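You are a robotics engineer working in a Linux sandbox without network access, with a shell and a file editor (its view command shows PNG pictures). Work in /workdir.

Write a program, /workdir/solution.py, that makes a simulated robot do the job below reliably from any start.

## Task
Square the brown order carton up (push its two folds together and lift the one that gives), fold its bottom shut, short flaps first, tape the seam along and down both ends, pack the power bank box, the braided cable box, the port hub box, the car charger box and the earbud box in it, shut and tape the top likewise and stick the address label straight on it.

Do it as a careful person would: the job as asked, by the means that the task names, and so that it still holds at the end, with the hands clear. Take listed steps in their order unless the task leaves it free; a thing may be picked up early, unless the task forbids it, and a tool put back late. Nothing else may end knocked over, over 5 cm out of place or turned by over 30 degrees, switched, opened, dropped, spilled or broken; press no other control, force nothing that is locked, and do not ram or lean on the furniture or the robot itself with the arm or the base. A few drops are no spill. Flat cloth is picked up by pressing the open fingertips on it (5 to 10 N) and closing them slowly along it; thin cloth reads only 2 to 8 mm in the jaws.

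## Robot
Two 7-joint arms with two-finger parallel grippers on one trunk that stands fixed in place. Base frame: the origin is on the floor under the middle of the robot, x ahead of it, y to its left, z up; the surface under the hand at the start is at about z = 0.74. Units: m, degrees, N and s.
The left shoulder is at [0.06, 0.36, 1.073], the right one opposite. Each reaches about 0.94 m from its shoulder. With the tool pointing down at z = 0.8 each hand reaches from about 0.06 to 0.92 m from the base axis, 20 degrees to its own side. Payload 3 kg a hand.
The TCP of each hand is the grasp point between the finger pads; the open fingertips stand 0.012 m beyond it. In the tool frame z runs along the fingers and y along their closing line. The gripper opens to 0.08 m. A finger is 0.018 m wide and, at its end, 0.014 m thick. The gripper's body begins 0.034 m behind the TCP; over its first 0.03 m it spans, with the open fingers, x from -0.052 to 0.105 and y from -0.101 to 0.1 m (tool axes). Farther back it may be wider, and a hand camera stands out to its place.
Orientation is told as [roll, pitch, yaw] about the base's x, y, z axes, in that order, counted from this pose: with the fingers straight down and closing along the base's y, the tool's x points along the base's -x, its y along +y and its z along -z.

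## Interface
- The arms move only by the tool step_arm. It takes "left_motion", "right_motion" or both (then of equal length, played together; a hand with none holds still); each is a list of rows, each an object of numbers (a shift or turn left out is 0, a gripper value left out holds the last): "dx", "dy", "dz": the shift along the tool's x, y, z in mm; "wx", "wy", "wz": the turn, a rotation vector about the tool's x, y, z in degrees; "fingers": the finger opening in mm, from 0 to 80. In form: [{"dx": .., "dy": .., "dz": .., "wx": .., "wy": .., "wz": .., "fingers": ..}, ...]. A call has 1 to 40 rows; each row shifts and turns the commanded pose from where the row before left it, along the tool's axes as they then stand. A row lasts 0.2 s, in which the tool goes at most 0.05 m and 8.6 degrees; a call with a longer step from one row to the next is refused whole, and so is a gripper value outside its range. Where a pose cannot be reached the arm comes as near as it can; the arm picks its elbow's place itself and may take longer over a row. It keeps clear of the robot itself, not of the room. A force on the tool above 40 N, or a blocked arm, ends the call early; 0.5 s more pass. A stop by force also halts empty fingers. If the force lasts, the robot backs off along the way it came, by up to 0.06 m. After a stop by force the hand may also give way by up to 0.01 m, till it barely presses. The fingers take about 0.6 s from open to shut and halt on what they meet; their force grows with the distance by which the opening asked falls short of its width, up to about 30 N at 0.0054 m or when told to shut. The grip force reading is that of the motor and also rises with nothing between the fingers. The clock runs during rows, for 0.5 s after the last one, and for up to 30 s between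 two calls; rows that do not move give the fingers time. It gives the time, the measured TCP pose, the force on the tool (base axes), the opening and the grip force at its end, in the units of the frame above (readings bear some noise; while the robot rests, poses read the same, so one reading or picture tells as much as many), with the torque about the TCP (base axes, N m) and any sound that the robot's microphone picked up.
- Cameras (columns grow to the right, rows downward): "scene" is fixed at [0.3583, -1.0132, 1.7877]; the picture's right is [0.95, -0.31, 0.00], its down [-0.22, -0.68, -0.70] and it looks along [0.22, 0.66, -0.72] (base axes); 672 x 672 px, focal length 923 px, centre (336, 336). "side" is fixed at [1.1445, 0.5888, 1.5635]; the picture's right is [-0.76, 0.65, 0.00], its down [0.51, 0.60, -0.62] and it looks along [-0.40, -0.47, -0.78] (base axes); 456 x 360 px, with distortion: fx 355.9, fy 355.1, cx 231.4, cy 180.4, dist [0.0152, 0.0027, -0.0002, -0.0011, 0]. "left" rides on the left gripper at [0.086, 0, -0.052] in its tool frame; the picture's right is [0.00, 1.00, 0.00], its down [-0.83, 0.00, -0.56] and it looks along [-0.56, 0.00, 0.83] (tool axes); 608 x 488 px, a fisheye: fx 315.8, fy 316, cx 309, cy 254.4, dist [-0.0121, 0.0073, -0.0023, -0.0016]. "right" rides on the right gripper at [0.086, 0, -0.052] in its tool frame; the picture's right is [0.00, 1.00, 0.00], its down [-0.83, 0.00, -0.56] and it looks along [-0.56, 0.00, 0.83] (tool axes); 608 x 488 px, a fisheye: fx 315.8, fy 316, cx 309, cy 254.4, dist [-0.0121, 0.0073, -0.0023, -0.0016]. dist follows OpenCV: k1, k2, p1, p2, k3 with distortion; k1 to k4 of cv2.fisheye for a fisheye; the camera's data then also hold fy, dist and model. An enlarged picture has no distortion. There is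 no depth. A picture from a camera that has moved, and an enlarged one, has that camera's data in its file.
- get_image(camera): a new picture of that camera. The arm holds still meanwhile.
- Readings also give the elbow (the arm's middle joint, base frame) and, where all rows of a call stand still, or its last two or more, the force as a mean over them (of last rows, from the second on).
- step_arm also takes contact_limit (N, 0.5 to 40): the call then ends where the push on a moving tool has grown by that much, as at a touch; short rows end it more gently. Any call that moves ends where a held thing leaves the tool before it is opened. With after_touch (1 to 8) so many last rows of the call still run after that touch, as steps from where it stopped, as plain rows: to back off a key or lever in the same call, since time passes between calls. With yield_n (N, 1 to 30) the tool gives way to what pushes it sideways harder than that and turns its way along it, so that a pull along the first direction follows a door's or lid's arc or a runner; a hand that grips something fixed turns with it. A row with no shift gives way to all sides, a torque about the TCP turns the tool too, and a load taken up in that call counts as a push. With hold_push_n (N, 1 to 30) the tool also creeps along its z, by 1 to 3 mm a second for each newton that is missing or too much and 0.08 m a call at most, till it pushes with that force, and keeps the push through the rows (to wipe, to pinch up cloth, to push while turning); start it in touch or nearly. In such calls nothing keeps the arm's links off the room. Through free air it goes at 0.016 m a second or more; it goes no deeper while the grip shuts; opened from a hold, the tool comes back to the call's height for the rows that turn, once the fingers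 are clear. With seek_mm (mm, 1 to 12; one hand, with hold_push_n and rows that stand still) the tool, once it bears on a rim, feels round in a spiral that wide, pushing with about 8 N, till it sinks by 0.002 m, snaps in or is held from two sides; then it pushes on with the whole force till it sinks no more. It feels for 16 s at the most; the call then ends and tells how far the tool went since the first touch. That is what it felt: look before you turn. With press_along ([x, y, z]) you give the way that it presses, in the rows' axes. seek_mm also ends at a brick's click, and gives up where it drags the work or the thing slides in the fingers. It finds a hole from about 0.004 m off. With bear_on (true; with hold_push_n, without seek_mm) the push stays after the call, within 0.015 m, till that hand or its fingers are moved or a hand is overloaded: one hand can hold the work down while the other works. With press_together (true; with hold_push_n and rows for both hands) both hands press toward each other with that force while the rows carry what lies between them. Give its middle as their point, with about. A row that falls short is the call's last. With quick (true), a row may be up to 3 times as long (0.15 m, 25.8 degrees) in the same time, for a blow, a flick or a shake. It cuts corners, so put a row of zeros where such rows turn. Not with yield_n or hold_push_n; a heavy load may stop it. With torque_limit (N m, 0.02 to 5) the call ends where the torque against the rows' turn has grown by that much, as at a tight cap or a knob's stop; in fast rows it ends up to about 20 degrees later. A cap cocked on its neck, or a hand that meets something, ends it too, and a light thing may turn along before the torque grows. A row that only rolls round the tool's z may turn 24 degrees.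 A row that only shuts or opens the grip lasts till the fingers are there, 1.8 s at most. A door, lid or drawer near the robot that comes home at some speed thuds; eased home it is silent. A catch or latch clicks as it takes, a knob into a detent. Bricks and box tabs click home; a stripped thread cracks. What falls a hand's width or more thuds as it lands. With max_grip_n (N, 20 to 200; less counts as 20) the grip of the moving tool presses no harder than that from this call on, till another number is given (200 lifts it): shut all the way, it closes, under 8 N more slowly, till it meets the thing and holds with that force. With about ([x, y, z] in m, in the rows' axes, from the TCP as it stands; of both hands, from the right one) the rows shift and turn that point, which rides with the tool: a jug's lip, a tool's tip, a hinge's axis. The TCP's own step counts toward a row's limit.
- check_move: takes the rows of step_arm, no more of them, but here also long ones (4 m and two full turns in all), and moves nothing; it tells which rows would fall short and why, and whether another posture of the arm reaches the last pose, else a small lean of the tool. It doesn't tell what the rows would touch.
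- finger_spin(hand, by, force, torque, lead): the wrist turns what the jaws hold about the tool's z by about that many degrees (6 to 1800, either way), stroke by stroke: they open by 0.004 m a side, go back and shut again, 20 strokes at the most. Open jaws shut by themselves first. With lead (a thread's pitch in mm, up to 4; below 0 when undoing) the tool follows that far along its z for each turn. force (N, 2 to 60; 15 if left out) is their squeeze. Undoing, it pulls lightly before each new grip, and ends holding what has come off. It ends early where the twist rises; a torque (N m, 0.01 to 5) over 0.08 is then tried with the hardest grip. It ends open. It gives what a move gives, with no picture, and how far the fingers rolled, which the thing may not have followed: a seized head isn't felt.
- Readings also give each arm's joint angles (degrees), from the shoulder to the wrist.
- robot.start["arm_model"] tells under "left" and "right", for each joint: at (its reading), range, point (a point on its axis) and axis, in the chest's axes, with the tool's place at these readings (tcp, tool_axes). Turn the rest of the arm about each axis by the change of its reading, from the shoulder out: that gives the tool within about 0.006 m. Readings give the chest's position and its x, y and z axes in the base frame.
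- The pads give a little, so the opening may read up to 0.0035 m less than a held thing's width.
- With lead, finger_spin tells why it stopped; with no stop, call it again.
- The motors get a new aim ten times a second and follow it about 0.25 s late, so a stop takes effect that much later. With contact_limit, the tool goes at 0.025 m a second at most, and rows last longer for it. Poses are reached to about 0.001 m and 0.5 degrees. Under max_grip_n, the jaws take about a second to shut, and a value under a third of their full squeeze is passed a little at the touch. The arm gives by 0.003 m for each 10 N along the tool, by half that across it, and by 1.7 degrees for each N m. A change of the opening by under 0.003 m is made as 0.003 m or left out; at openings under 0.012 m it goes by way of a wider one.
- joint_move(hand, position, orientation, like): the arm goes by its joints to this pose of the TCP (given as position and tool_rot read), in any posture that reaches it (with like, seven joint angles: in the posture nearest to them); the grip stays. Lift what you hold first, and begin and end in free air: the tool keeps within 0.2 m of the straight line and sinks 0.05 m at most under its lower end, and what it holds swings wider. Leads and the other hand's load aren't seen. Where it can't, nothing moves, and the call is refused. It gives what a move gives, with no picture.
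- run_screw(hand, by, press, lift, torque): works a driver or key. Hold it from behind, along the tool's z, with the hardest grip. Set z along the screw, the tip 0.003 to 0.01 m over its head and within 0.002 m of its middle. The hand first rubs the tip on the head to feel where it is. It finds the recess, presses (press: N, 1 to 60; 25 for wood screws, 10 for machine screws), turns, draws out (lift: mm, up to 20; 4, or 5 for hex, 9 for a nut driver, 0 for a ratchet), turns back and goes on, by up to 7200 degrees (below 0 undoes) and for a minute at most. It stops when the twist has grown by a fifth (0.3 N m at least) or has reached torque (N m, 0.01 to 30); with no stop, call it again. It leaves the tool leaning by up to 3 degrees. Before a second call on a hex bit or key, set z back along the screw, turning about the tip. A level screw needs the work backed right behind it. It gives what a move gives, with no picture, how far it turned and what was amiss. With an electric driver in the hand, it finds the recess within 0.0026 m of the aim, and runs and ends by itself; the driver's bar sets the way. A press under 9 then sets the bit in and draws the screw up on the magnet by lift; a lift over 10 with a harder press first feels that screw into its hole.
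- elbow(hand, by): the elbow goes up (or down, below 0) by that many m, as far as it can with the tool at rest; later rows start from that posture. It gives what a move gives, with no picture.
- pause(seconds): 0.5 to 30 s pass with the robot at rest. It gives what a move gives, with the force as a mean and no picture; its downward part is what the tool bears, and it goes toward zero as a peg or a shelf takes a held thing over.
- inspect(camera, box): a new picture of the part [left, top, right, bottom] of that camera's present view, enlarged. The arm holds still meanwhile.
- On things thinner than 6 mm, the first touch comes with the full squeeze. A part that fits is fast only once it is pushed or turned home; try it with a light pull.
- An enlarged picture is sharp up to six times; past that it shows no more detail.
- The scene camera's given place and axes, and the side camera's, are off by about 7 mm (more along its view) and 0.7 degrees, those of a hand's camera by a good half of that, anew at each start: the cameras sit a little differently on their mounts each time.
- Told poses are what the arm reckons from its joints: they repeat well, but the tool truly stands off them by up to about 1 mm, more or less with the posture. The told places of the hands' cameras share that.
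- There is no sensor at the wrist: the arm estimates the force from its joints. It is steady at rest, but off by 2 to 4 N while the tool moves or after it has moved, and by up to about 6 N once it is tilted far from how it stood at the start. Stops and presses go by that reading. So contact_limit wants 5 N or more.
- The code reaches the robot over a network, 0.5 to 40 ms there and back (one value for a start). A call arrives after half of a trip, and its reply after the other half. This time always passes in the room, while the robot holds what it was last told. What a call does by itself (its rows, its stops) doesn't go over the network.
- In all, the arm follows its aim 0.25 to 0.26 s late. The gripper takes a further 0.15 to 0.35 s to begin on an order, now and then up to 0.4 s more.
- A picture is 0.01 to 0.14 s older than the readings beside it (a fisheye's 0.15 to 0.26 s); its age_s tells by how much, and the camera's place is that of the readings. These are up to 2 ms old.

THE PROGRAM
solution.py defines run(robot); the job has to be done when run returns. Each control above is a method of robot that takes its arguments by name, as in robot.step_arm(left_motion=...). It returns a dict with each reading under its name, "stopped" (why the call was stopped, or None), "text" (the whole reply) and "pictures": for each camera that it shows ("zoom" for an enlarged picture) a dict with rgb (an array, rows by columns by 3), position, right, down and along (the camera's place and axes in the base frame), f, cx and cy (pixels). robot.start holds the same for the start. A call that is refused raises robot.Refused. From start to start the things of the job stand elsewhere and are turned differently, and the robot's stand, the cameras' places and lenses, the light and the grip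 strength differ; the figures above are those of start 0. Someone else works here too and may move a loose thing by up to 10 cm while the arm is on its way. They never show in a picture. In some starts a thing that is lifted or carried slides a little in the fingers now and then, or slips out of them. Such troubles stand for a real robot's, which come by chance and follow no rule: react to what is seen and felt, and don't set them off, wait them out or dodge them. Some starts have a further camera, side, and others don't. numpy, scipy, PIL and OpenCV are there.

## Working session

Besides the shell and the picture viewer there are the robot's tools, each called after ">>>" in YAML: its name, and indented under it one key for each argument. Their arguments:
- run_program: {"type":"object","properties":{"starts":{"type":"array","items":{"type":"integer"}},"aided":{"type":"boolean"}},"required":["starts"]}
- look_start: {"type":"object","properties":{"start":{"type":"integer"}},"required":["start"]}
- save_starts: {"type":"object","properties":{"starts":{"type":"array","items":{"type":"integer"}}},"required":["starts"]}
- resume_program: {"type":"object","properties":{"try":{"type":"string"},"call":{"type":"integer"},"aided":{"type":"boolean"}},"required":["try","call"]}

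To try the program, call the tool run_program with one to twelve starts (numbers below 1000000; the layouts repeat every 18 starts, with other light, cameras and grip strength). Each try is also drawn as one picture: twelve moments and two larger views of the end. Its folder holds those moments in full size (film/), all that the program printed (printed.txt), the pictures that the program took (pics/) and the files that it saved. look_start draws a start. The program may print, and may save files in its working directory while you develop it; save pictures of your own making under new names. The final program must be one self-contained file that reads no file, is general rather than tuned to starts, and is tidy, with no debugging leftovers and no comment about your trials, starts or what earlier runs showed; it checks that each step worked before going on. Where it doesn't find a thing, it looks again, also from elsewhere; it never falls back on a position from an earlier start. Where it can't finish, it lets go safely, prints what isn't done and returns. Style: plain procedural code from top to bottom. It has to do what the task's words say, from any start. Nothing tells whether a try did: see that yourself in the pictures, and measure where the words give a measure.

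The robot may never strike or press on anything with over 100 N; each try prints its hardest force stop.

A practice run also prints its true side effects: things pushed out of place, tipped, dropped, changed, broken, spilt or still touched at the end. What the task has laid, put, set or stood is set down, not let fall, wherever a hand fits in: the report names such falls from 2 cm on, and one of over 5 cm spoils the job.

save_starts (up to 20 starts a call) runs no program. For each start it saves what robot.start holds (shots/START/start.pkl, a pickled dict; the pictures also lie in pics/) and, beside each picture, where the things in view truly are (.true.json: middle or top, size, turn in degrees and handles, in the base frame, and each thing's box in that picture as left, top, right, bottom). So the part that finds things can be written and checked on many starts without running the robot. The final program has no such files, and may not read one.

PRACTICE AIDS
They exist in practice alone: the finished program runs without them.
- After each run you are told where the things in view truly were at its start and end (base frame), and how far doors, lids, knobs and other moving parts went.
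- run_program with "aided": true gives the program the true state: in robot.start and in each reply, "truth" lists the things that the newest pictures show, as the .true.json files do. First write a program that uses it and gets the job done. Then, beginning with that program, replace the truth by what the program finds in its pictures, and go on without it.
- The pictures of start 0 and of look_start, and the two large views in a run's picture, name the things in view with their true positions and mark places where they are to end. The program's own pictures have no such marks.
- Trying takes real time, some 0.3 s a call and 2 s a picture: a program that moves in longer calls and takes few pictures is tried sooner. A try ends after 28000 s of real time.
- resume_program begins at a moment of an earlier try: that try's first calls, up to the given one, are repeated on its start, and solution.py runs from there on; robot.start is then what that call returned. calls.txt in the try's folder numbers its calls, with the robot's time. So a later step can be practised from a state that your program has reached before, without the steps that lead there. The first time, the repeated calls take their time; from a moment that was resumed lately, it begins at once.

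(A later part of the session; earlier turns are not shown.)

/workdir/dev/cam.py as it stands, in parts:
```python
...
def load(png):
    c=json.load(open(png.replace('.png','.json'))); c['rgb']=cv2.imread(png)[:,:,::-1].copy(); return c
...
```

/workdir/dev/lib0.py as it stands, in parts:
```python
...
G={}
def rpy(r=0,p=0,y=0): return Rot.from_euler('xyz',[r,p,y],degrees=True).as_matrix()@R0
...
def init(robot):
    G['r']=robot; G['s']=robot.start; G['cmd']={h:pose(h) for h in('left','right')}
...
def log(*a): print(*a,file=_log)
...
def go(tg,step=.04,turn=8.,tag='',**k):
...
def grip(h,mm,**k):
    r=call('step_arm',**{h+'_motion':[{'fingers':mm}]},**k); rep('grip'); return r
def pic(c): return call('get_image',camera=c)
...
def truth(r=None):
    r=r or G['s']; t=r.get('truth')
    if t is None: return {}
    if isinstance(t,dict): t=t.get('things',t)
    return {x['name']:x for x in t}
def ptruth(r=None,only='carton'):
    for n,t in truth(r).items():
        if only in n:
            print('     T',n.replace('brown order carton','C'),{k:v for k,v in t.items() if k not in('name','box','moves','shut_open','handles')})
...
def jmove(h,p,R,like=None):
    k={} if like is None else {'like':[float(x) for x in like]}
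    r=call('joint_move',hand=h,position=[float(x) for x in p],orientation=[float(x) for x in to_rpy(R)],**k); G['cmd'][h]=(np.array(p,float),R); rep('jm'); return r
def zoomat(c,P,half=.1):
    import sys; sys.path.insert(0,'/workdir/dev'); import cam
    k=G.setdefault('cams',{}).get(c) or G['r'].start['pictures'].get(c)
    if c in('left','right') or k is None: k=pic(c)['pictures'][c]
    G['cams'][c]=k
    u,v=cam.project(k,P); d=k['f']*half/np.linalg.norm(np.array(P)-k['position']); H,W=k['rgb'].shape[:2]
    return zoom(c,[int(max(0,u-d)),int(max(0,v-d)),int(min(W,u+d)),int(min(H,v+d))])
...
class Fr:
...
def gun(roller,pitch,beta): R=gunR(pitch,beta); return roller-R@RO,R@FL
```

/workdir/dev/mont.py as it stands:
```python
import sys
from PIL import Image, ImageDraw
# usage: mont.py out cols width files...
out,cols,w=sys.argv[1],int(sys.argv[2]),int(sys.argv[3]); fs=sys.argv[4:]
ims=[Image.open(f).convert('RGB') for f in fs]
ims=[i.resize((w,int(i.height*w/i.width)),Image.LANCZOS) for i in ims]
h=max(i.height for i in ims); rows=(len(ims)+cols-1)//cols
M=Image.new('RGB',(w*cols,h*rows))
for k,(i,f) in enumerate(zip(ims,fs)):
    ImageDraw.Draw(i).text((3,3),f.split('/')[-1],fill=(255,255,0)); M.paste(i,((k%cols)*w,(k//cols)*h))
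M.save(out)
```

View /workdir/v/a.png

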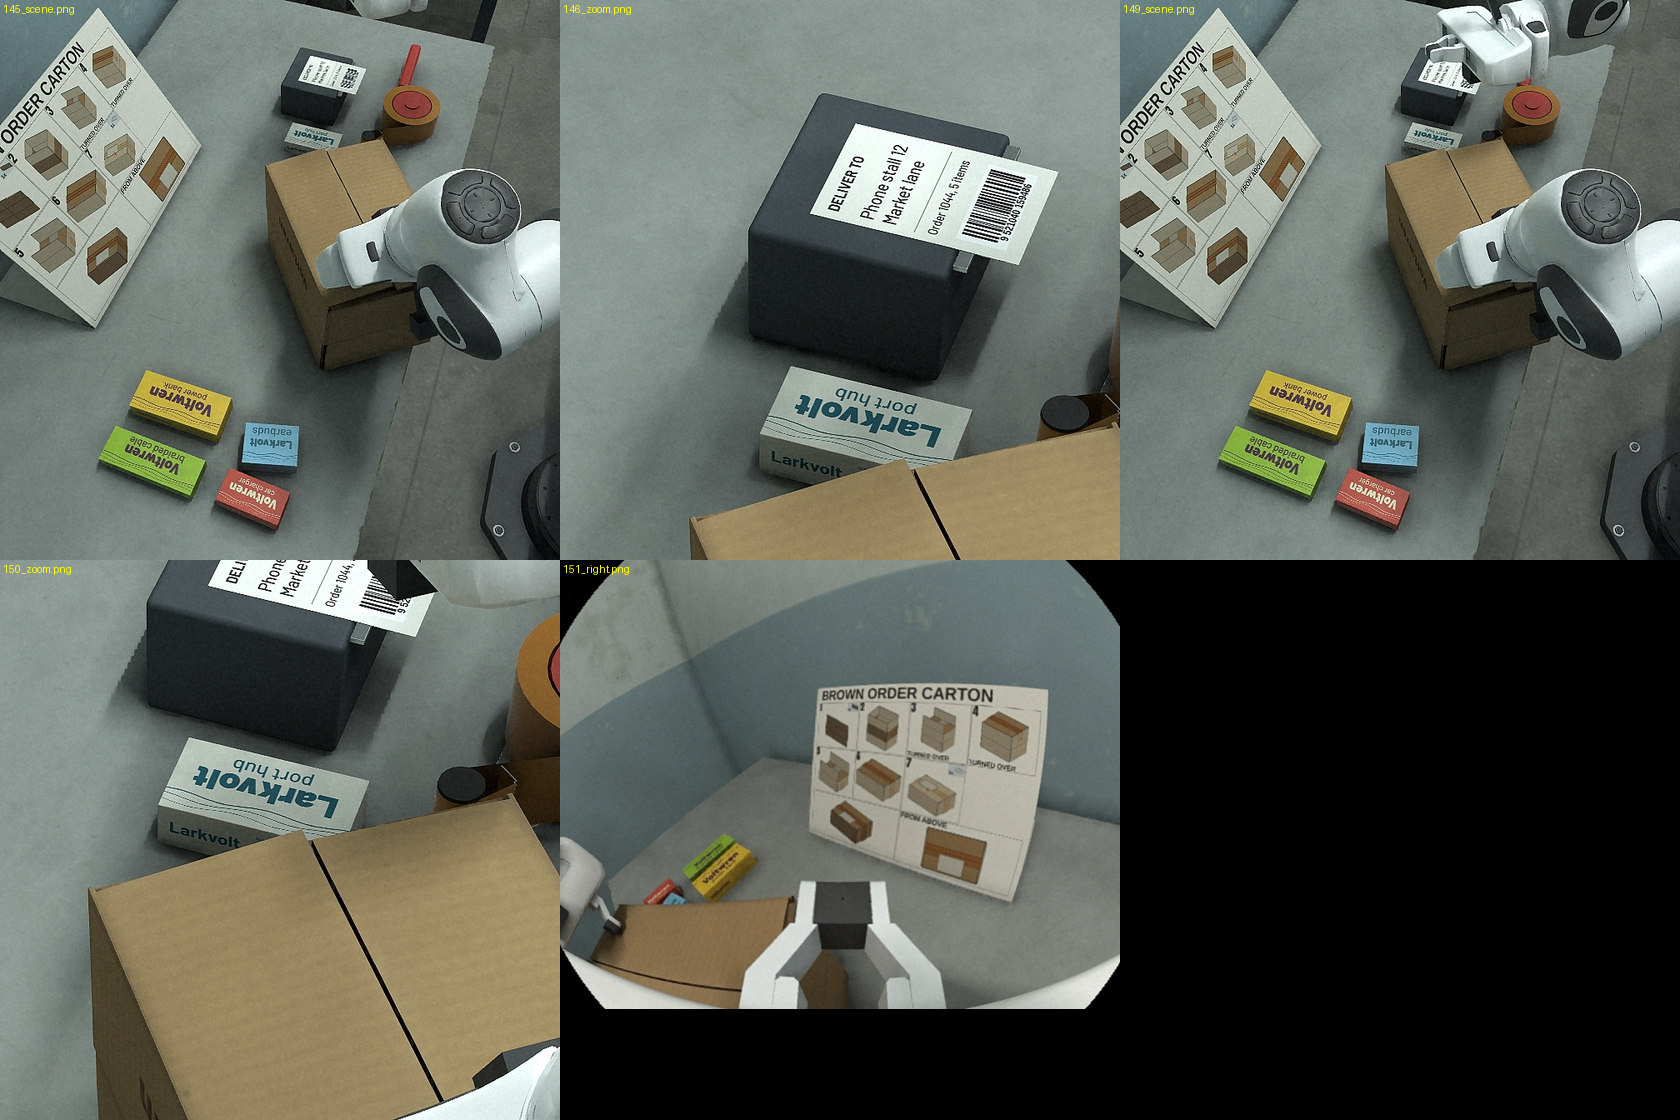

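```bash
cd /workdir; tail -20 runs/039*/calls.txt | head -12; echo; sed -n 90,105p runs/040*/calls.txt; cat runs/040*/printed.txt | head; ls runs/040*/ runs/040*/film
```

```text
84 160.4 s step_arm
85 161.5 s step_arm
86 162.8 s step_arm
87 164.1 s step_arm
88 165.4 s step_arm
89 166.5 s step_arm
90 167.4 s step_arm
91 177.9 s pause
92 177.9 s get_image
93 179.5 s step_arm
94 179.5 s get_image
95 180.6 s step_arm

90 167.4 s step_arm
91 177.9 s pause
92 177.9 s get_image
93 179.5 s step_arm
94 179.5 s get_image
95 180.6 s step_arm
96 180.6 s get_image
97 182.7 s step_arm
98 187.2 s joint_move
99 189.7 s step_arm
100 189.8 s get_image
101 192.1 s step_arm
102 193.2 s step_arm
103 194.8 s step_arm
104 198.9 s step_arm
105 202.6 s joint_move
runs/040_start11/:
calls.txt
film
film.png
log.txt
pics
printed.txt
solution.py

runs/040_start11/film:
00_181s.png
01_192s.png
02_192s.png
03_203s.png
04_203s.png
05_203s.png
06_203s.png
07_203s.png
08_203s.png
09_207s.png
10_207s.png
11_207s.png
```

View /workdir/runs/040_start11/film.png

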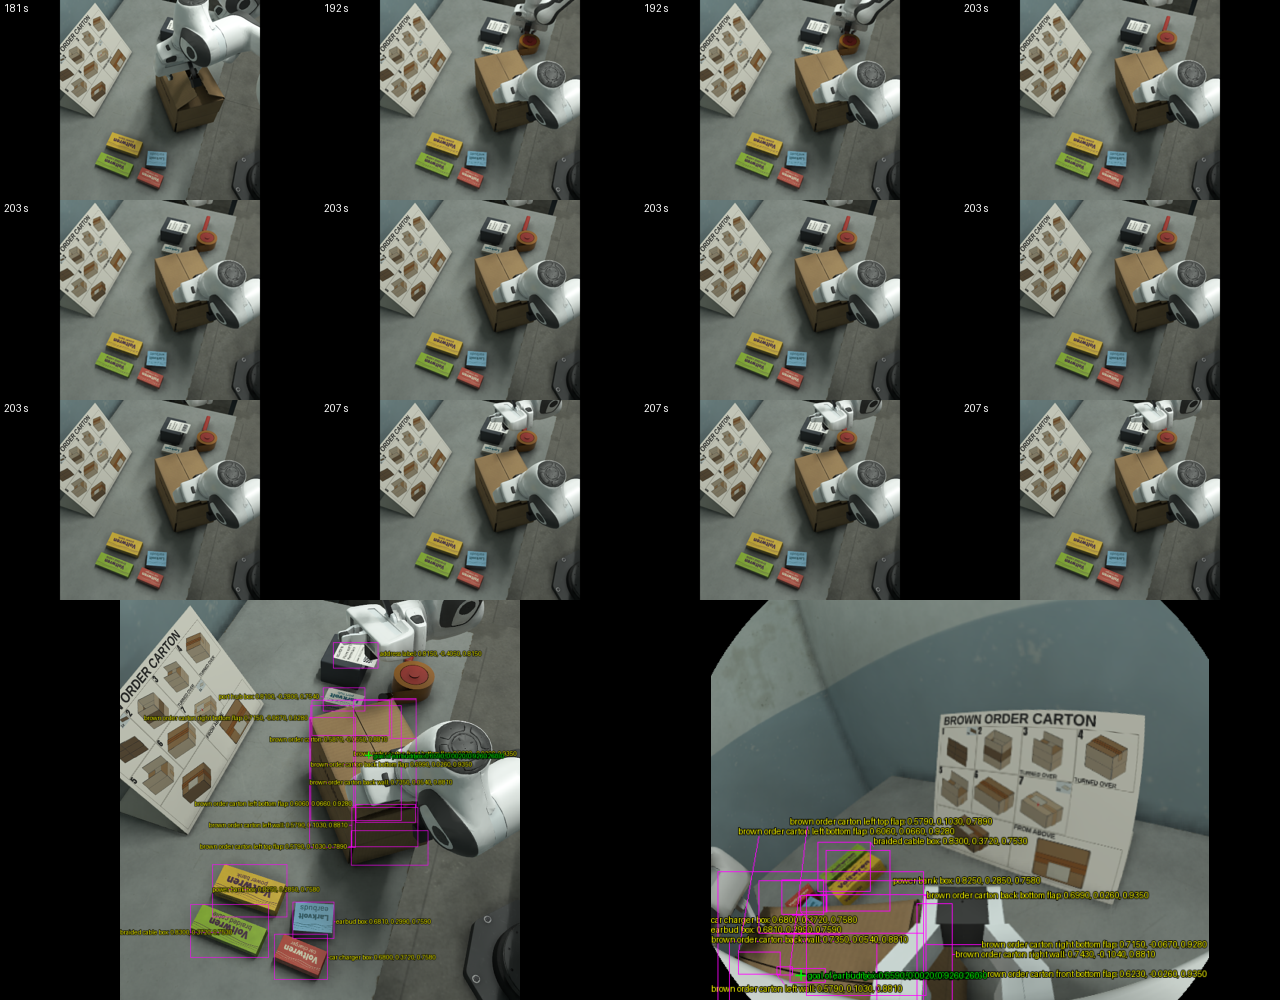

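```bash
cd /workdir; ls; cat dev/lib0.py; cat dev/e1.py; cat dev/last.sh
```

```text
dev
pics
runs
shots
solution.py
start0
v
import numpy as np, cv2, json, pickle
from scipy.spatial.transform import Rotation as Rot, Slerp
R0=np.diag([-1.,1,-1])
np.set_printoptions(precision=4,suppress=True,linewidth=200)
G={}
def rpy(r=0,p=0,y=0): return Rot.from_euler('xyz',[r,p,y],degrees=True).as_matrix()@R0
def to_rpy(R): return Rot.from_matrix(R@R0).as_euler('xyz',degrees=True)
def rot(ax,deg):
    ax=np.array(ax,float); return Rot.from_rotvec(ax/np.linalg.norm(ax)*np.radians(deg)).as_matrix()
def axes(z,y=None,x=None):
    z=np.array(z,float); z/=np.linalg.norm(z)
    if y is not None:
        y=np.array(y,float); y=y-z*(y@z); y/=np.linalg.norm(y); x=np.cross(y,z)
    else:
        x=np.array(x,float); x=x-z*(x@z); x/=np.linalg.norm(x); y=np.cross(z,x)
    return np.column_stack([x,y,z])
def init(robot):
    G['r']=robot; G['s']=robot.start; G['cmd']={h:pose(h) for h in('left','right')}
def pose(h):
    s=G['s']; return np.array(s[h+'_position']),rpy(*s[h+'_tool_rot'])
_log=open('log.txt','a',buffering=1) if __name__!='__main__' else None
def log(*a): print(*a,file=_log)
def ang(r=None):
    T=truth(r); o={}
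    for n,t in T.items():
        if 'now' in t: o[''.join(w[0] for w in n.split()[3:]).replace('w','W') if 'wall' in n else n.split()[3][0]+n.split()[4][0].upper()]=t['now']
    c=T.get('brown order carton')
    return ' '.join(f'{k}={v}' for k,v in sorted(o.items()))+(f" C={c['centre']} y{c['yaw']} t{c['tilt']}" if c else '')
def rep(tag=''):
    s=G['s']; print=log
    print(f"#{G.get('n',0)} [{tag}] t={s['t']} stop={str(s['stopped'])[:90]}",ang())
    for h in G.get('hands',('left','right')):
        print('   ',h[0],s[h+'_position'],s[h+'_tool_rot'],'F',s[h+'_ft_force'],'w',s[h+'_width'],s[h+'_gripper_force'],*(['q',[int(x) for x in s[h+'_joint angles']]] if G.get('q') else []))
    extra=[l for l in s['text'].split('\n') if not l.startswith(('left_','right_','t:','chest')) and 'joints allow' not in l and not l.startswith('stopped in')]
    if extra: print('    ',extra)
def _old():
    s=G['s']
    print(f"[{tag}] t={s['t']} stop={s['stopped']}")
    for h in('left','right'):
        print('   ',h[0],s[h+'_position'],s[h+'_tool_rot'],'F',s[h+'_ft_force'],'M',s[h+'_moment'],'w',s[h+'_width'],s[h+'_gripper_force'],'q',s[h+'_joint angles'])
    extra=[l for l in s['text'].split('\n') if not l.startswith(('left_','right_','t:','chest'))]
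    if extra: print('    ',extra)
def call(name,**k):
    r=getattr(G['r'],name)(**k); G['n']=G.get('n',0)+1
    if 'left_position' in r: G['s']=r
    elif 'truth' in r: G['s']={**G['s'],'truth':r['truth']}
    return r
def row(p0,Ra,p1,Rb):
    d=Ra.T@(p1-p0)*1000; w=np.degrees(Rot.from_matrix(Ra.T@Rb).as_rotvec())
    return dict(dx=float(d[0]),dy=float(d[1]),dz=float(d[2]),wx=float(w[0]),wy=float(w[1]),wz=float(w[2]))
def path(tg,step=.04,turn=8.):
    """tg: {hand:[(p,R,fingers)...]} equal lengths."""
    cur={h:G['cmd'][h] for h in tg}; rows={h:[] for h in tg}
    for i in range(len(next(iter(tg.values())))):
        n=1; nx={}
        for h in tg:
            w=tg[h][i]; p=cur[h][0] if w[0] is None else np.array(w[0],float); R=cur[h][1] if w[1] is None else w[1]
            nx[h]=(p,R)
            n=max(n,int(np.ceil(np.linalg.norm(p-cur[h][0])/step-1e-6)),int(np.ceil(np.degrees(Rot.from_matrix(cur[h][1].T@R).magnitude())/turn-1e-6)))
        for h in tg:
            p0,Ra=cur[h]; p1,Rb=nx[h]; rv=Rot.from_matrix(Ra.T@Rb).as_rotvec(); w=tg[h][i]
            pp,RR=p0,Ra
            for k in range(1,n+1):
                q=p0+(p1-p0)*k/n; S=Ra@Rot.from_rotvec(rv*k/n).as_matrix()
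                r=row(pp,RR,q,S)
                if len(w)>2 and w[2] is not None: r['fingers']=float(w[2])
                rows[h].append(r); pp,RR=q,S
            cur[h]=nx[h]
    return rows,cur
def go(tg,step=.04,turn=8.,tag='',**k):
    tg={h:(v if isinstance(v,list) else [v]) for h,v in tg.items()}
    rows,end=path(tg,step,turn); n=len(next(iter(rows.values())))
    for i in range(0,n,40):
        r=call('step_arm',**{h+'_motion':rows[h][i:i+40] for h in rows},**k)
        if r['stopped']: break
    for h in tg: G['cmd'][h]=pose(h) if (r['stopped'] or 'out of reach' in r['text'] or 'hold_push_n' in k or 'yield_n' in k) else end[h]
    if r['stopped']:
        for h in('left','right'): G['cmd'][h]=pose(h)
    rep(tag)
    if (r['stopped'] and 'contact_limit' not in k or 'out of reach' in r['text'] or 'would meet' in r['text']) and not G.get('loose'): carton('ABORT'); raise SystemExit
    return r
def grip(h,mm,**k):
    r=call('step_arm',**{h+'_motion':[{'fingers':mm}]},**k); rep('grip'); return r
def pic(c): return call('get_image',camera=c)
def zoom(c,box): return call('inspect',camera=c,box=list(box))
def truth(r=None):
    r=r or G['s']; t=r.get('truth')
    if t is None: return {}
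    if isinstance(t,dict): t=t.get('things',t)
    return {x['name']:x for x in t}
def ptruth(r=None,only='carton'):
    for n,t in truth(r).items():
        if only in n:
            print('     T',n.replace('brown order carton','C'),{k:v for k,v in t.items() if k not in('name','box','moves','shut_open','handles')})
def look(h,c,t,up=(1,0,0)):
    c=np.array(c,float); a=np.array(t)-c; a/=np.linalg.norm(a)
    d=np.array(up,float); d-=a*(d@a); d/=np.linalg.norm(d); r=np.cross(d,a)
    Rc=np.column_stack([r,d,a]); Ct=np.column_stack([[0,1,0],[-.828,0,-.561],[-.561,0,.828]])
    R=Rot.from_matrix(Rc@Ct.T).as_matrix()
    return c-R@np.array([.086,0,-.052]),R
def gunR(pitch,beta=90):
    """columns u,v,w(tool z) of the gun with forward f; pitch>0 = nose down/forward"""
    b=np.radians(beta); f=np.array([np.cos(b),-np.sin(b),0]); n=np.array([0,0,1.]); p=np.radians(pitch)
    f,n=f*np.cos(p)-n*np.sin(p),n*np.cos(p)+f*np.sin(p)
    u=.643*f-.766*n; v=-.766*f-.643*n
    return Rot.from_matrix(np.column_stack([u,v,np.cross(n,f)])).as_matrix()
def jmove(h,p,R,like=None):
    k={} if like is None else {'like':[float(x) for x in like]}
    r=call('joint_move',hand=h,position=[float(x) for x in p],orientation=[float(x) for x in to_rpy(R)],**k); G['cmd'][h]=(np.array(p,float),R); rep('jm'); return r
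def zoomat(c,P,half=.1):
    import sys; sys.path.insert(0,'/workdir/dev'); import cam
    k=G.setdefault('cams',{}).get(c) or G['r'].start['pictures'].get(c)
    if c in('left','right') or k is None: k=pic(c)['pictures'][c]
    G['cams'][c]=k
    u,v=cam.project(k,P); d=k['f']*half/np.linalg.norm(np.array(P)-k['position']); H,W=k['rgb'].shape[:2]
    return zoom(c,[int(max(0,u-d)),int(max(0,v-d)),int(min(W,u+d)),int(min(H,v+d))])
def walls():
    T=truth(); return {n.replace('brown order carton ',''):t['centre'] for n,t in T.items() if 'carton' in n and 'centre' in t and 'wall' in n}
Z=np.array([0,0,1.])
class Fr:
    def __init__(s,c,beta=45):
        b=np.radians(beta); s.c=np.array([c[0],c[1],0.]); s.u=np.array([np.cos(b),-np.sin(b),0]); s.w=np.cross(Z,s.u); s.M=np.column_stack([s.u,s.w,Z])
    def p(s,u,w,z): return s.c+s.M@[u,w,z]
    def R(s,cam,lean=(0,0)):
        """cam: camera side in (u,w); lean: wrist lean in deg toward (u,w)"""
        R=axes(-Z,x=s.M@[cam[0],cam[1],0]); l=s.M@[lean[0],lean[1],0]; n=np.linalg.norm(l)
        return R if n==0 else rot(np.cross(Z,l),n)@R
def look_truth(tag=''):
    pic('scene'); log(tag,ang())
def at(X,R,pt): return np.array(X,float)-R@np.array(pt,float)
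def carton(tag='C'):
    pic('scene'); T=truth(); W={n.split()[3]:np.array(t['centre']) for n,t in T.items() if 'carton' in n and 'wall' in n}
    log(tag,ang(),{k:v.round(3).tolist() for k,v in W.items()} if G.get('walls') else '')
def short(F,s,phi,r,tilt=15,H=.93):
    a=np.radians(phi); n=np.array([np.cos(a),np.sin(a)]); t=np.array([-np.sin(a),np.cos(a)])
    c=np.array([.13,H])+r*t+n*.004
    R=F.R((0,-1),(s*tilt,0)); k=np.clip(np.cos(a+np.radians(tilt))*4,-1,1)
    return F.p(s*c[0],.02,c[1])+R@[0,0,-.012]+s*k*.014*(R[:,1]*np.sign(R[:,1]@F.u)),R
def longf(F,s,u,phi,r,R,pt,H=.934):
    a=np.radians(phi); n=np.array([np.cos(a),np.sin(a)]); t=np.array([-np.sin(a),np.cos(a)])
    c=np.array([.09,H])+r*t+n*.004
    return at(F.p(u,s*c[0],c[1]),R,pt),R
def run(robot):
    try: main(robot)
    except SystemExit: pass
def onflap(F,s,u,phi,r,R,half=(.009,.014),H=.931,base=.09):
    a=np.radians(phi); n=F.M@[0,s*np.cos(a),np.sin(a)]; t=F.M@[0,-s*np.sin(a),np.cos(a)]
    c=F.p(u,s*base,H)+r*t+n*(.004+half[0]*abs(n@R[:,0])+half[1]*abs(n@R[:,1]))
    return c-.012*R[:,2],R
RO=np.array([.186,.032,.010]); FL=np.diag([-1.,-1,1])
def gun(roller,pitch,beta): R=gunR(pitch,beta); return roller-R@RO,R@FL
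def main(robot):
    init(robot); G['q']=1; G['hands']=['right']
    F=Fr((.659,.002),52)
    go({'right':[([.66,-.36,1.1],rpy(0,0,20)),([.66,-.3,1.12],rpy(0,0,-40))]})
    p,R=gun(F.p(.2,0,.96),45,52); log(p)
    jmove('right',p,R,[-20,38,35,95,121,40,42])
    pic('scene'); zoomat('scene',F.p(.19,0,.98),.12)
    go({'right':gun(F.p(.175,0,.875),55,52)},step=.02)
    go({'right':gun(F.p(.135,0,.875),55,52)},step=.004,contact_limit=6); carton()
    zoomat('scene',F.p(.13,0,.93),.12); pic('right')
R=$(ls -d /workdir/runs/* | tail -1)
if [ "$1" = p ]; then shift; N=${1:-6}; python3 /workdir/dev/mont.py /workdir/v/a.png ${2:-3} ${3:-500} $(ls $R/pics/*.png | grep -v /000_ | tail -$N); else cat $R/log.txt; fi
```

```bash
cd /workdir; ls runs | tail -15; cat runs/040_start11/calls.txt | tail -40; cat runs/039_start11/solution.py | sed -n '/^def main/,$p'
```

```text
026_start11
027_start11
028_start11
029_start11
030_start11
031_start11
032_start11
033_start11
034_start11
035_start11
036_start11
037_start11
038_start11
039_start11
040_start11
74 144.7 s step_arm
75 146.2 s step_arm
76 147.7 s step_arm
77 147.7 s get_image
78 149.4 s step_arm
79 151.1 s step_arm
80 153.2 s step_arm
81 153.2 s get_image
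82 158.3 s step_arm
83 159.2 s step_arm
84 160.4 s step_arm
85 161.5 s step_arm
86 162.8 s step_arm
87 164.1 s step_arm
88 165.4 s step_arm
89 166.5 s step_arm
90 167.4 s step_arm
91 177.9 s pause
92 177.9 s get_image
93 179.5 s step_arm
94 179.5 s get_image
95 180.6 s step_arm
96 180.6 s get_image
97 182.7 s step_arm
98 187.2 s joint_move
99 189.7 s step_arm
100 189.8 s get_image
101 192.1 s step_arm
102 193.2 s step_arm
103 194.8 s step_arm
104 198.9 s step_arm
105 202.6 s joint_move
106 202.6 s get_image
107 202.6 s get_image
108 202.6 s inspect
109 204.2 s step_arm
110 206.7 s step_arm
111 206.7 s get_image
112 206.7 s inspect
113 206.7 s get_image
def main(robot):
    init(robot); G['q']=1
    F=Fr((.659,-.001),52)
    go({'right':(pose('right')[0]-.05*F.w+.1*F.u+[0,0,.03],F.R((0,-1),(0,-50))),'left':(F.p(-.09,0,1.04),F.R((-1,0),(-25,0)),80)})
    jmove('right',[.6647,-.4596,.95],rpy(0,0,92),[-7,26,-2,113,1,40,-102])
    go({'left':[(F.p(-.09,0,.98),None),(F.p(-.09,0,.944),None)]},step=.01); carton()
    go({'right':[([.6647,-.4596,.82],None,45),([.6647,-.4596,.781],None)]},step=.02)
    grip('right',0)
    go({'right':([.6647,-.4596,1.0],None)})
    jmove('right',*gun(F.p(.19,0,.98),50,52),[-20,38,35,95,121,40,42])
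    pic('scene'); zoomat('scene',F.p(.19,0,.98),.12); pic('right')
```

```bash
cd /workdir; ls v dev; cat runs/039_start11/log.txt | cut -c1-260
```

```text
dev:
__pycache__
cam.py
e1.py
e_open.py
kin.py
last.sh
lib0.py
mont.py
reach.py

v:
a.png
b.png
scenes0.png
scenes1.png
#1 [] t=182.7 stop=None bB=51.4 bW=91.9 fB=53.0 fT=1.4 lB=88.9 lT=0.0 lW=88.1 rB=88.9 rW=88.1 C=[0.586, -0.056, 0.881] y-52.0 t90
    l [0.6049, 0.0708, 1.0405] [0.0, -25.1, -52.3] F [-1.1, 2.8, 0.7] w 0.0796 0.0 q [-45, 17, 73, 125, -10, 27, -20]
    r [0.6354, -0.183, 1.0532] [0.0, -49.5, 37.8] F [-0.9, 0.5, 1.4] w 0.0 20.2 q [-49, 27, 72, 107, 164, -17, -195]
#2 [jm] t=187.2 stop=None bB=51.4 bW=91.9 fB=53.0 lB=88.9 lT=0.0 lW=88.1 rB=88.9 C=[0.586, -0.056, 0.881] y-52.0 t90
    l [0.6046, 0.071, 1.0404] [0.0, -25.1, -52.3] F [0.0, 2.2, 0.9] w 0.0796 0.0 q [-45, 17, 73, 125, -10, 27, -20]
    r [0.6644, -0.4597, 0.9501] [0.0, 0.2, 92.0] F [-1.3, -1.4, -0.6] w 0.0 20.6 q [-10, 18, 0, 112, 0, 49, -100]
#3 [] t=189.7 stop=None bB=89.9 bW=92.1 fB=90.0 fT=0.7 lB=89.7 lT=0.0 lW=87.9 rB=89.7 C=[0.587, -0.055, 0.881] y-52.0 t90
    l [0.6051, 0.0703, 0.9489] [0.1, -25.3, -52.4] F [-1.0, 2.2, 13.2] w 0.0785 0.0 q [-28, 24, 53, 127, -22, 16, -13]
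    r [0.6643, -0.4596, 0.9501] [-0.1, 0.2, 92.1] F [-1.6, -1.5, 0.0] w 0.0 20.4 q [-10, 18, 0, 112, 0, 49, -101]
C bB=89.9 bW=92.1 fB=90.0 lB=89.7 lT=0.0 lW=87.9 rB=89.7 C=[0.587, -0.055, 0.881] y-52.0 t90 
#5 [] t=192.1 stop=None bB=90.0 bW=92.1 fB=90.0 lB=89.7 lT=0.0 lW=87.9 rB=89.7 C=[0.587, -0.055, 0.881] y-52.0 t90
    l [0.6052, 0.0704, 0.9488] [0.1, -25.3, -52.4] F [-0.8, 2.1, 13.1] w 0.0785 0.0 q [-28, 24, 53, 127, -21, 16, -13]
    r [0.665, -0.4598, 0.7812] [0.0, 0.2, 92.1] F [-0.3, 0.8, 1.3] w 0.0454 0.1 q [-8, 37, 0, 111, 0, 31, -101]
#6 [grip] t=193.2 stop=None bB=90.0 bW=92.1 fB=90.0 lB=89.7 lT=0.0 lW=87.9 rB=89.7 C=[0.587, -0.055, 0.881] y-52.0 t90
    l [0.6052, 0.0704, 0.9488] [0.1, -25.3, -52.4] F [-0.7, 2.2, 13.0] w 0.0785 0.0 q [-28, 24, 53, 127, -21, 16, -13]
    r [0.6643, -0.4596, 0.7809] [0.0, 0.2, 92.1] F [-0.5, 0.4, 0.9] w 0.022 26.1 q [-8, 37, 0, 112, 0, 30, -101]
#7 [] t=194.9 stop=None bB=90.0 bW=92.1 fB=90.0 lB=89.7 lT=0.0 lW=87.9 rB=89.7 C=[0.587, -0.055, 0.881] y-52.0 t90
    l [0.6053, 0.0704, 0.9488] [0.0, -25.3, -52.4] F [0.1, 1.9, 12.0] w 0.0785 0.0 q [-28, 24, 53, 127, -21, 16, -13]
    r [0.6638, -0.4602, 0.9993] [-0.1, 0.6, 92.1] F [-0.4, 0.7, -3.9] w 0.022 26.0 q [-9, 14, 0, 109, 0, 55, -100]
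```

View /workdir/start0/pics/000_scene.png

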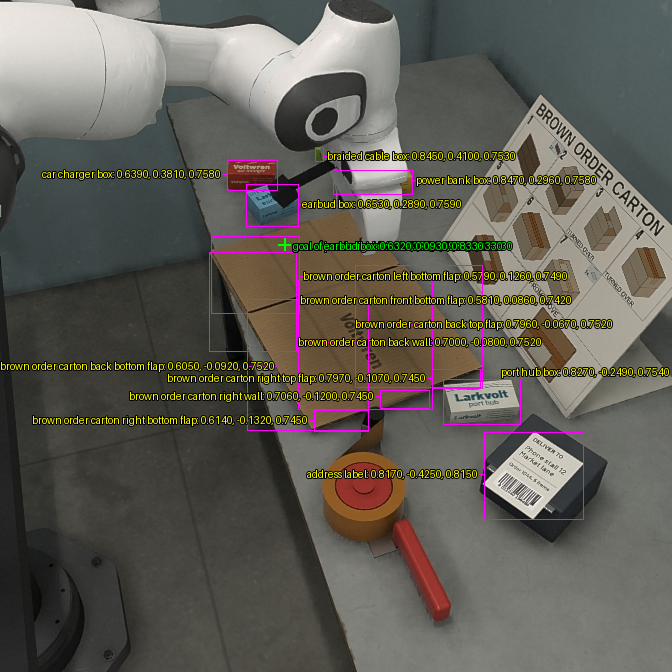

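```bash
cd /workdir; ls runs/040_start11; cat runs/040_start11/printed.txt | cut -c1-300 | tail -30; cat runs/040_start11/log.txt | cut -c1-260; python3 - <<'E'
import json
t=json.load(open('shots/11/pics/000_scene.true.json')) if False else None
import glob
print(glob.glob('shots/11/*'),glob.glob('shots/11/pics/*'))
E
```

```text
calls.txt
film
film.png
log.txt
pics
printed.txt
solution.py
#1 [] t=198.9 stop=None bB=86.1 bT=0.8 bW=92.1 fB=86.5 fT=0.7 lB=89.7 lT=0.0 lW=87.9 rB=89.7 C=[0.587, -0.055, 0.881] y-52.0 t90
    r [0.6603, -0.2997, 1.1205] [0.2, -0.1, -40.1] F [-1.6, 0.1, 0.9] w 0.0 20.1 q [9, 7, -4, 101, 0, 70, 45]
[ 0.8038 -0.1996  1.1425]
#2 [jm] t=202.6 stop=None bB=86.1 bT=0.8 bW=92.1 fB=86.5 fT=0.7 lB=89.7 lT=0.0 lW=87.9 rB=89.7 C=[0.587, -0.055, 0.881] y-52.0 t90
    r [0.8033, -0.1993, 1.1431] [-88.3, 85.0, 129.9] F [-1.4, 0.8, -1.0] w 0.0 19.0 q [-21, 22, 33, 100, 128, 35, 36]
#6 [] t=204.2 stop=None bB=86.2 bW=92.1 fB=86.6 lB=89.7 lT=0.0 lW=87.9 rB=89.7 rW=87.9 C=[0.587, -0.055, 0.881] y-52.0 t90
    r [0.8073, -0.2042, 1.0462] [-91.2, 75.2, 126.9] F [-0.8, -0.4, 0.4] w 0.0 20.0 q [-23, 32, 34, 102, 131, 41, 35]
#7 [] t=206.7 stop=None bB=86.2 bW=92.1 fB=86.6 lB=89.7 lT=0.0 lW=87.9 rB=89.7 rW=87.9 C=[0.587, -0.055, 0.881] y-52.0 t90
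    r [0.7826, -0.1725, 1.0467] [-90.9, 75.2, 127.2] F [-0.9, -1.7, 0.5] w 0.0 20.2 q [-22, 29, 35, 106, 137, 41, 30]
C bB=86.2 bW=92.1 fB=86.6 lB=89.7 lT=0.0 lW=87.9 rB=89.7 rW=87.9 C=[0.587, -0.055, 0.881] y-52.0 t90 
['shots/11/start.pkl', 'shots/11/pics'] ['shots/11/pics/000_scene.png', 'shots/11/pics/000_left.json', 'shots/11/pics/000_left.png', 'shots/11/pics/000_side.true.json', 'shots/11/pics/000_scene.json', 'shots/11/pics/000_scene.true.json', 'shots/11/pics/000_right.true.json', 'shots/11/pics/000_right.png', 'shots/11/pics/000_left.true.json', 'shots/11/pics/000_side.json', 'shots/11/pics/000_right.json', 'shots/11/pics/000_side.png']
```

```bash
cd /workdir; cat > dev/e1.py <<'E'
def main(robot):
    init(robot); G['q']=1; G['hands']=['right']
    F=Fr((.659,.002),52)
    pic('right'); ptruth(only='tape'); ptruth(only='gun'); log([(n,t) for n,t in truth().items() if 'carton' not in n])
    go({'right':[([.6647,-.4596,.82],None,45),([.6647,-.4596,.781],None)]},step=.02)
    grip('right',0)
    go({'right':([.6647,-.4596,1.0],None)})
    pic('scene')
    go({'right':[([.66,-.36,1.1],rpy(0,0,20)),([.66,-.3,1.12],rpy(0,0,-40))]})
    p,R=gun(F.p(.2,0,.96),45,52); log(p)
    jmove('right',p,R,[-20,38,35,95,121,40,42])
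    pic('scene'); zoomat('scene',F.p(.19,0,.98),.12)
    go({'right':gun(F.p(.175,0,.875),55,52)},step=.02)
    pic('scene'); zoomat('scene',F.p(.16,0,.9),.1); pic('right')
E
cat dev/lib0.py dev/e1.py > solution.py
```

```text
(no output)
```

>>> resume_program:
  try: "039_start11"
  call: 100
  aided: true

```text
start 11: the program ran to its end; ended at 205 s after 13 calls; force stops 0; side effects: order carton back bottom is still touched; order carton front bottom is still touched; order gun is still touched; picture: runs/041_start11/film.png
truly, at the start (base frame, m): brown order carton middle [0.73, 0.09, 0.742], turned -90.0 degrees; power bank box middle [0.825, 0.285, 0.758], turned 1.0 degrees; brown order carton inside top [0.685, 0.09, 0.833], turned -90.0 degrees; braided cable box middle [0.83, 0.372, 0.753], turned -1.0 degrees; port hub box middle [0.81, -0.28, 0.754], turned 1.0 degrees; car charger box middle [0.68, 0.372, 0.758], turned -2.0 degrees; earbud box middle [0.685, 0.285, 0.759], turned 2.0 degrees; address label middle [0.815, -0.405, 0.815], turned -90.0 degrees; brown order carton left bottom flap middle [0.638, 0.13, 0.749], turned to 0.0 degrees (shut 90.0, open 0.0); brown order carton back bottom flap middle [0.634, -0.09, 0.752], turned to 0.0 degrees (shut 90.0, open 0.0); brown order carton right bottom flap middle [0.638, -0.13, 0.745], turned to -0.0 degrees (shut 90.0, open 0.0); brown order carton front bottom flap middle [0.634, 0.09, 0.742], turned to 0.0 degrees (shut 90.0, open 0.0); brown order carton back wall middle [0.73, -0.09, 0.752], turned to 178.0 degrees (shut 90.0, open 0.0); brown order carton left wall middle [0.73, 0.13, 0.749], turned to 2.0 degrees (shut 90.0, open 0.0); brown order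 carton back top flap middle [0.826, -0.09, 0.752], turned to 0.0 degrees (shut 90.0, open 0.0); red tape gun middle [0.646, -0.416, 0.769], turned 92.0 degrees
truly, at the end (base frame, m): brown order carton middle [0.587, -0.055, 0.881], turned -52.0 degrees; power bank box middle [0.825, 0.285, 0.758], turned 1.0 degrees; brown order carton inside top [0.659, 0.002, 0.926], turned -52.0 degrees; braided cable box middle [0.83, 0.372, 0.753], turned -1.0 degrees; port hub box middle [0.81, -0.28, 0.754], turned 1.0 degrees; car charger box middle [0.68, 0.372, 0.758], turned -2.0 degrees; earbud box middle [0.681, 0.299, 0.759], turned 16.0 degrees; address label middle [0.815, -0.405, 0.815], turned -90.0 degrees; brown order carton left bottom flap middle [0.606, 0.066, 0.928], turned to 89.7 degrees (shut 90.0, open 0.0); red tape gun middle [0.824, -0.2, 1.001], turned 109.0 degrees; brown order carton left wall middle [0.579, 0.103, 0.881], turned to 87.9 degrees (shut 90.0, open 0.0); brown order carton front bottom flap middle [0.623, -0.026, 0.932], turned to 90.0 degrees (shut 90.0, open 0.0); brown order carton back bottom flap middle [0.699, 0.026, 0.932], turned to 90.0 degrees (shut 90.0, open 0.0); brown order carton back wall middle [0.735, 0.054, 0.881], turned to 92.1 degrees (shut 90.0, open 0.0); brown order carton left top flap middle [0.579, 0.103, 0.789], turned to 0.0 degrees (shut 90.0, open 0.0); brown order carton right bottom flap middle [0.715, -0.067, 0.928], turned to 89.7 degrees (shut 90.0, open 0.0)
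truly, parts that move: brown order carton left bottom flap turns from 90 (shut) to 0 (open) degrees: 0 at the start, 0 to 89.7 on the way, 89.7 at the end; brown order carton back bottom flap turns from 90 (shut) to 0 (open) degrees: 0 at the start, 0 to 90 on the way, 90 at the end; brown order carton right bottom flap turns from 90 (shut) to 0 (open) degrees: -0 at the start, -0 to 89.7 on the way, 89.7 at the end; brown order carton front bottom flap turns from 90 (shut) to 0 (open) degrees: 0 at the start, 0 to 90 on the way, 90 at the end; brown order carton back wall turns from 90 (shut) to 0 (open) degrees: 178 at the start, 91.9 to 178 on the way, 92.1 at the end; brown order carton left wall turns from 90 (shut) to 0 (open) degrees: 2 at the start, 2 to 88.1 on the way, 87.9 at the end; brown order carton back top flap turns from 90 (shut) to 0 (open) degrees: 0 at the start, 0 to 0.1 on the way, 0.1 at the end; brown order carton right wall turns from 90 (shut) to 0 (open) degrees: 88.1 at the start, 88.1 to 88.1 on the way, 88.1 at the end
     T red tape gun {'centre': [0.646, -0.416, 0.769], 'size': [0.307, 0.125, 0.058], 'yaw': 92.0, 'tilt': 0, 'foot_top_z': [0.74, 0.798]}
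     T red tape gun {'centre': [0.646, -0.416, 0.769], 'size': [0.307, 0.125, 0.058], 'yaw': 92.0, 'tilt': 0, 'foot_top_z': [0.74, 0.798]}
```

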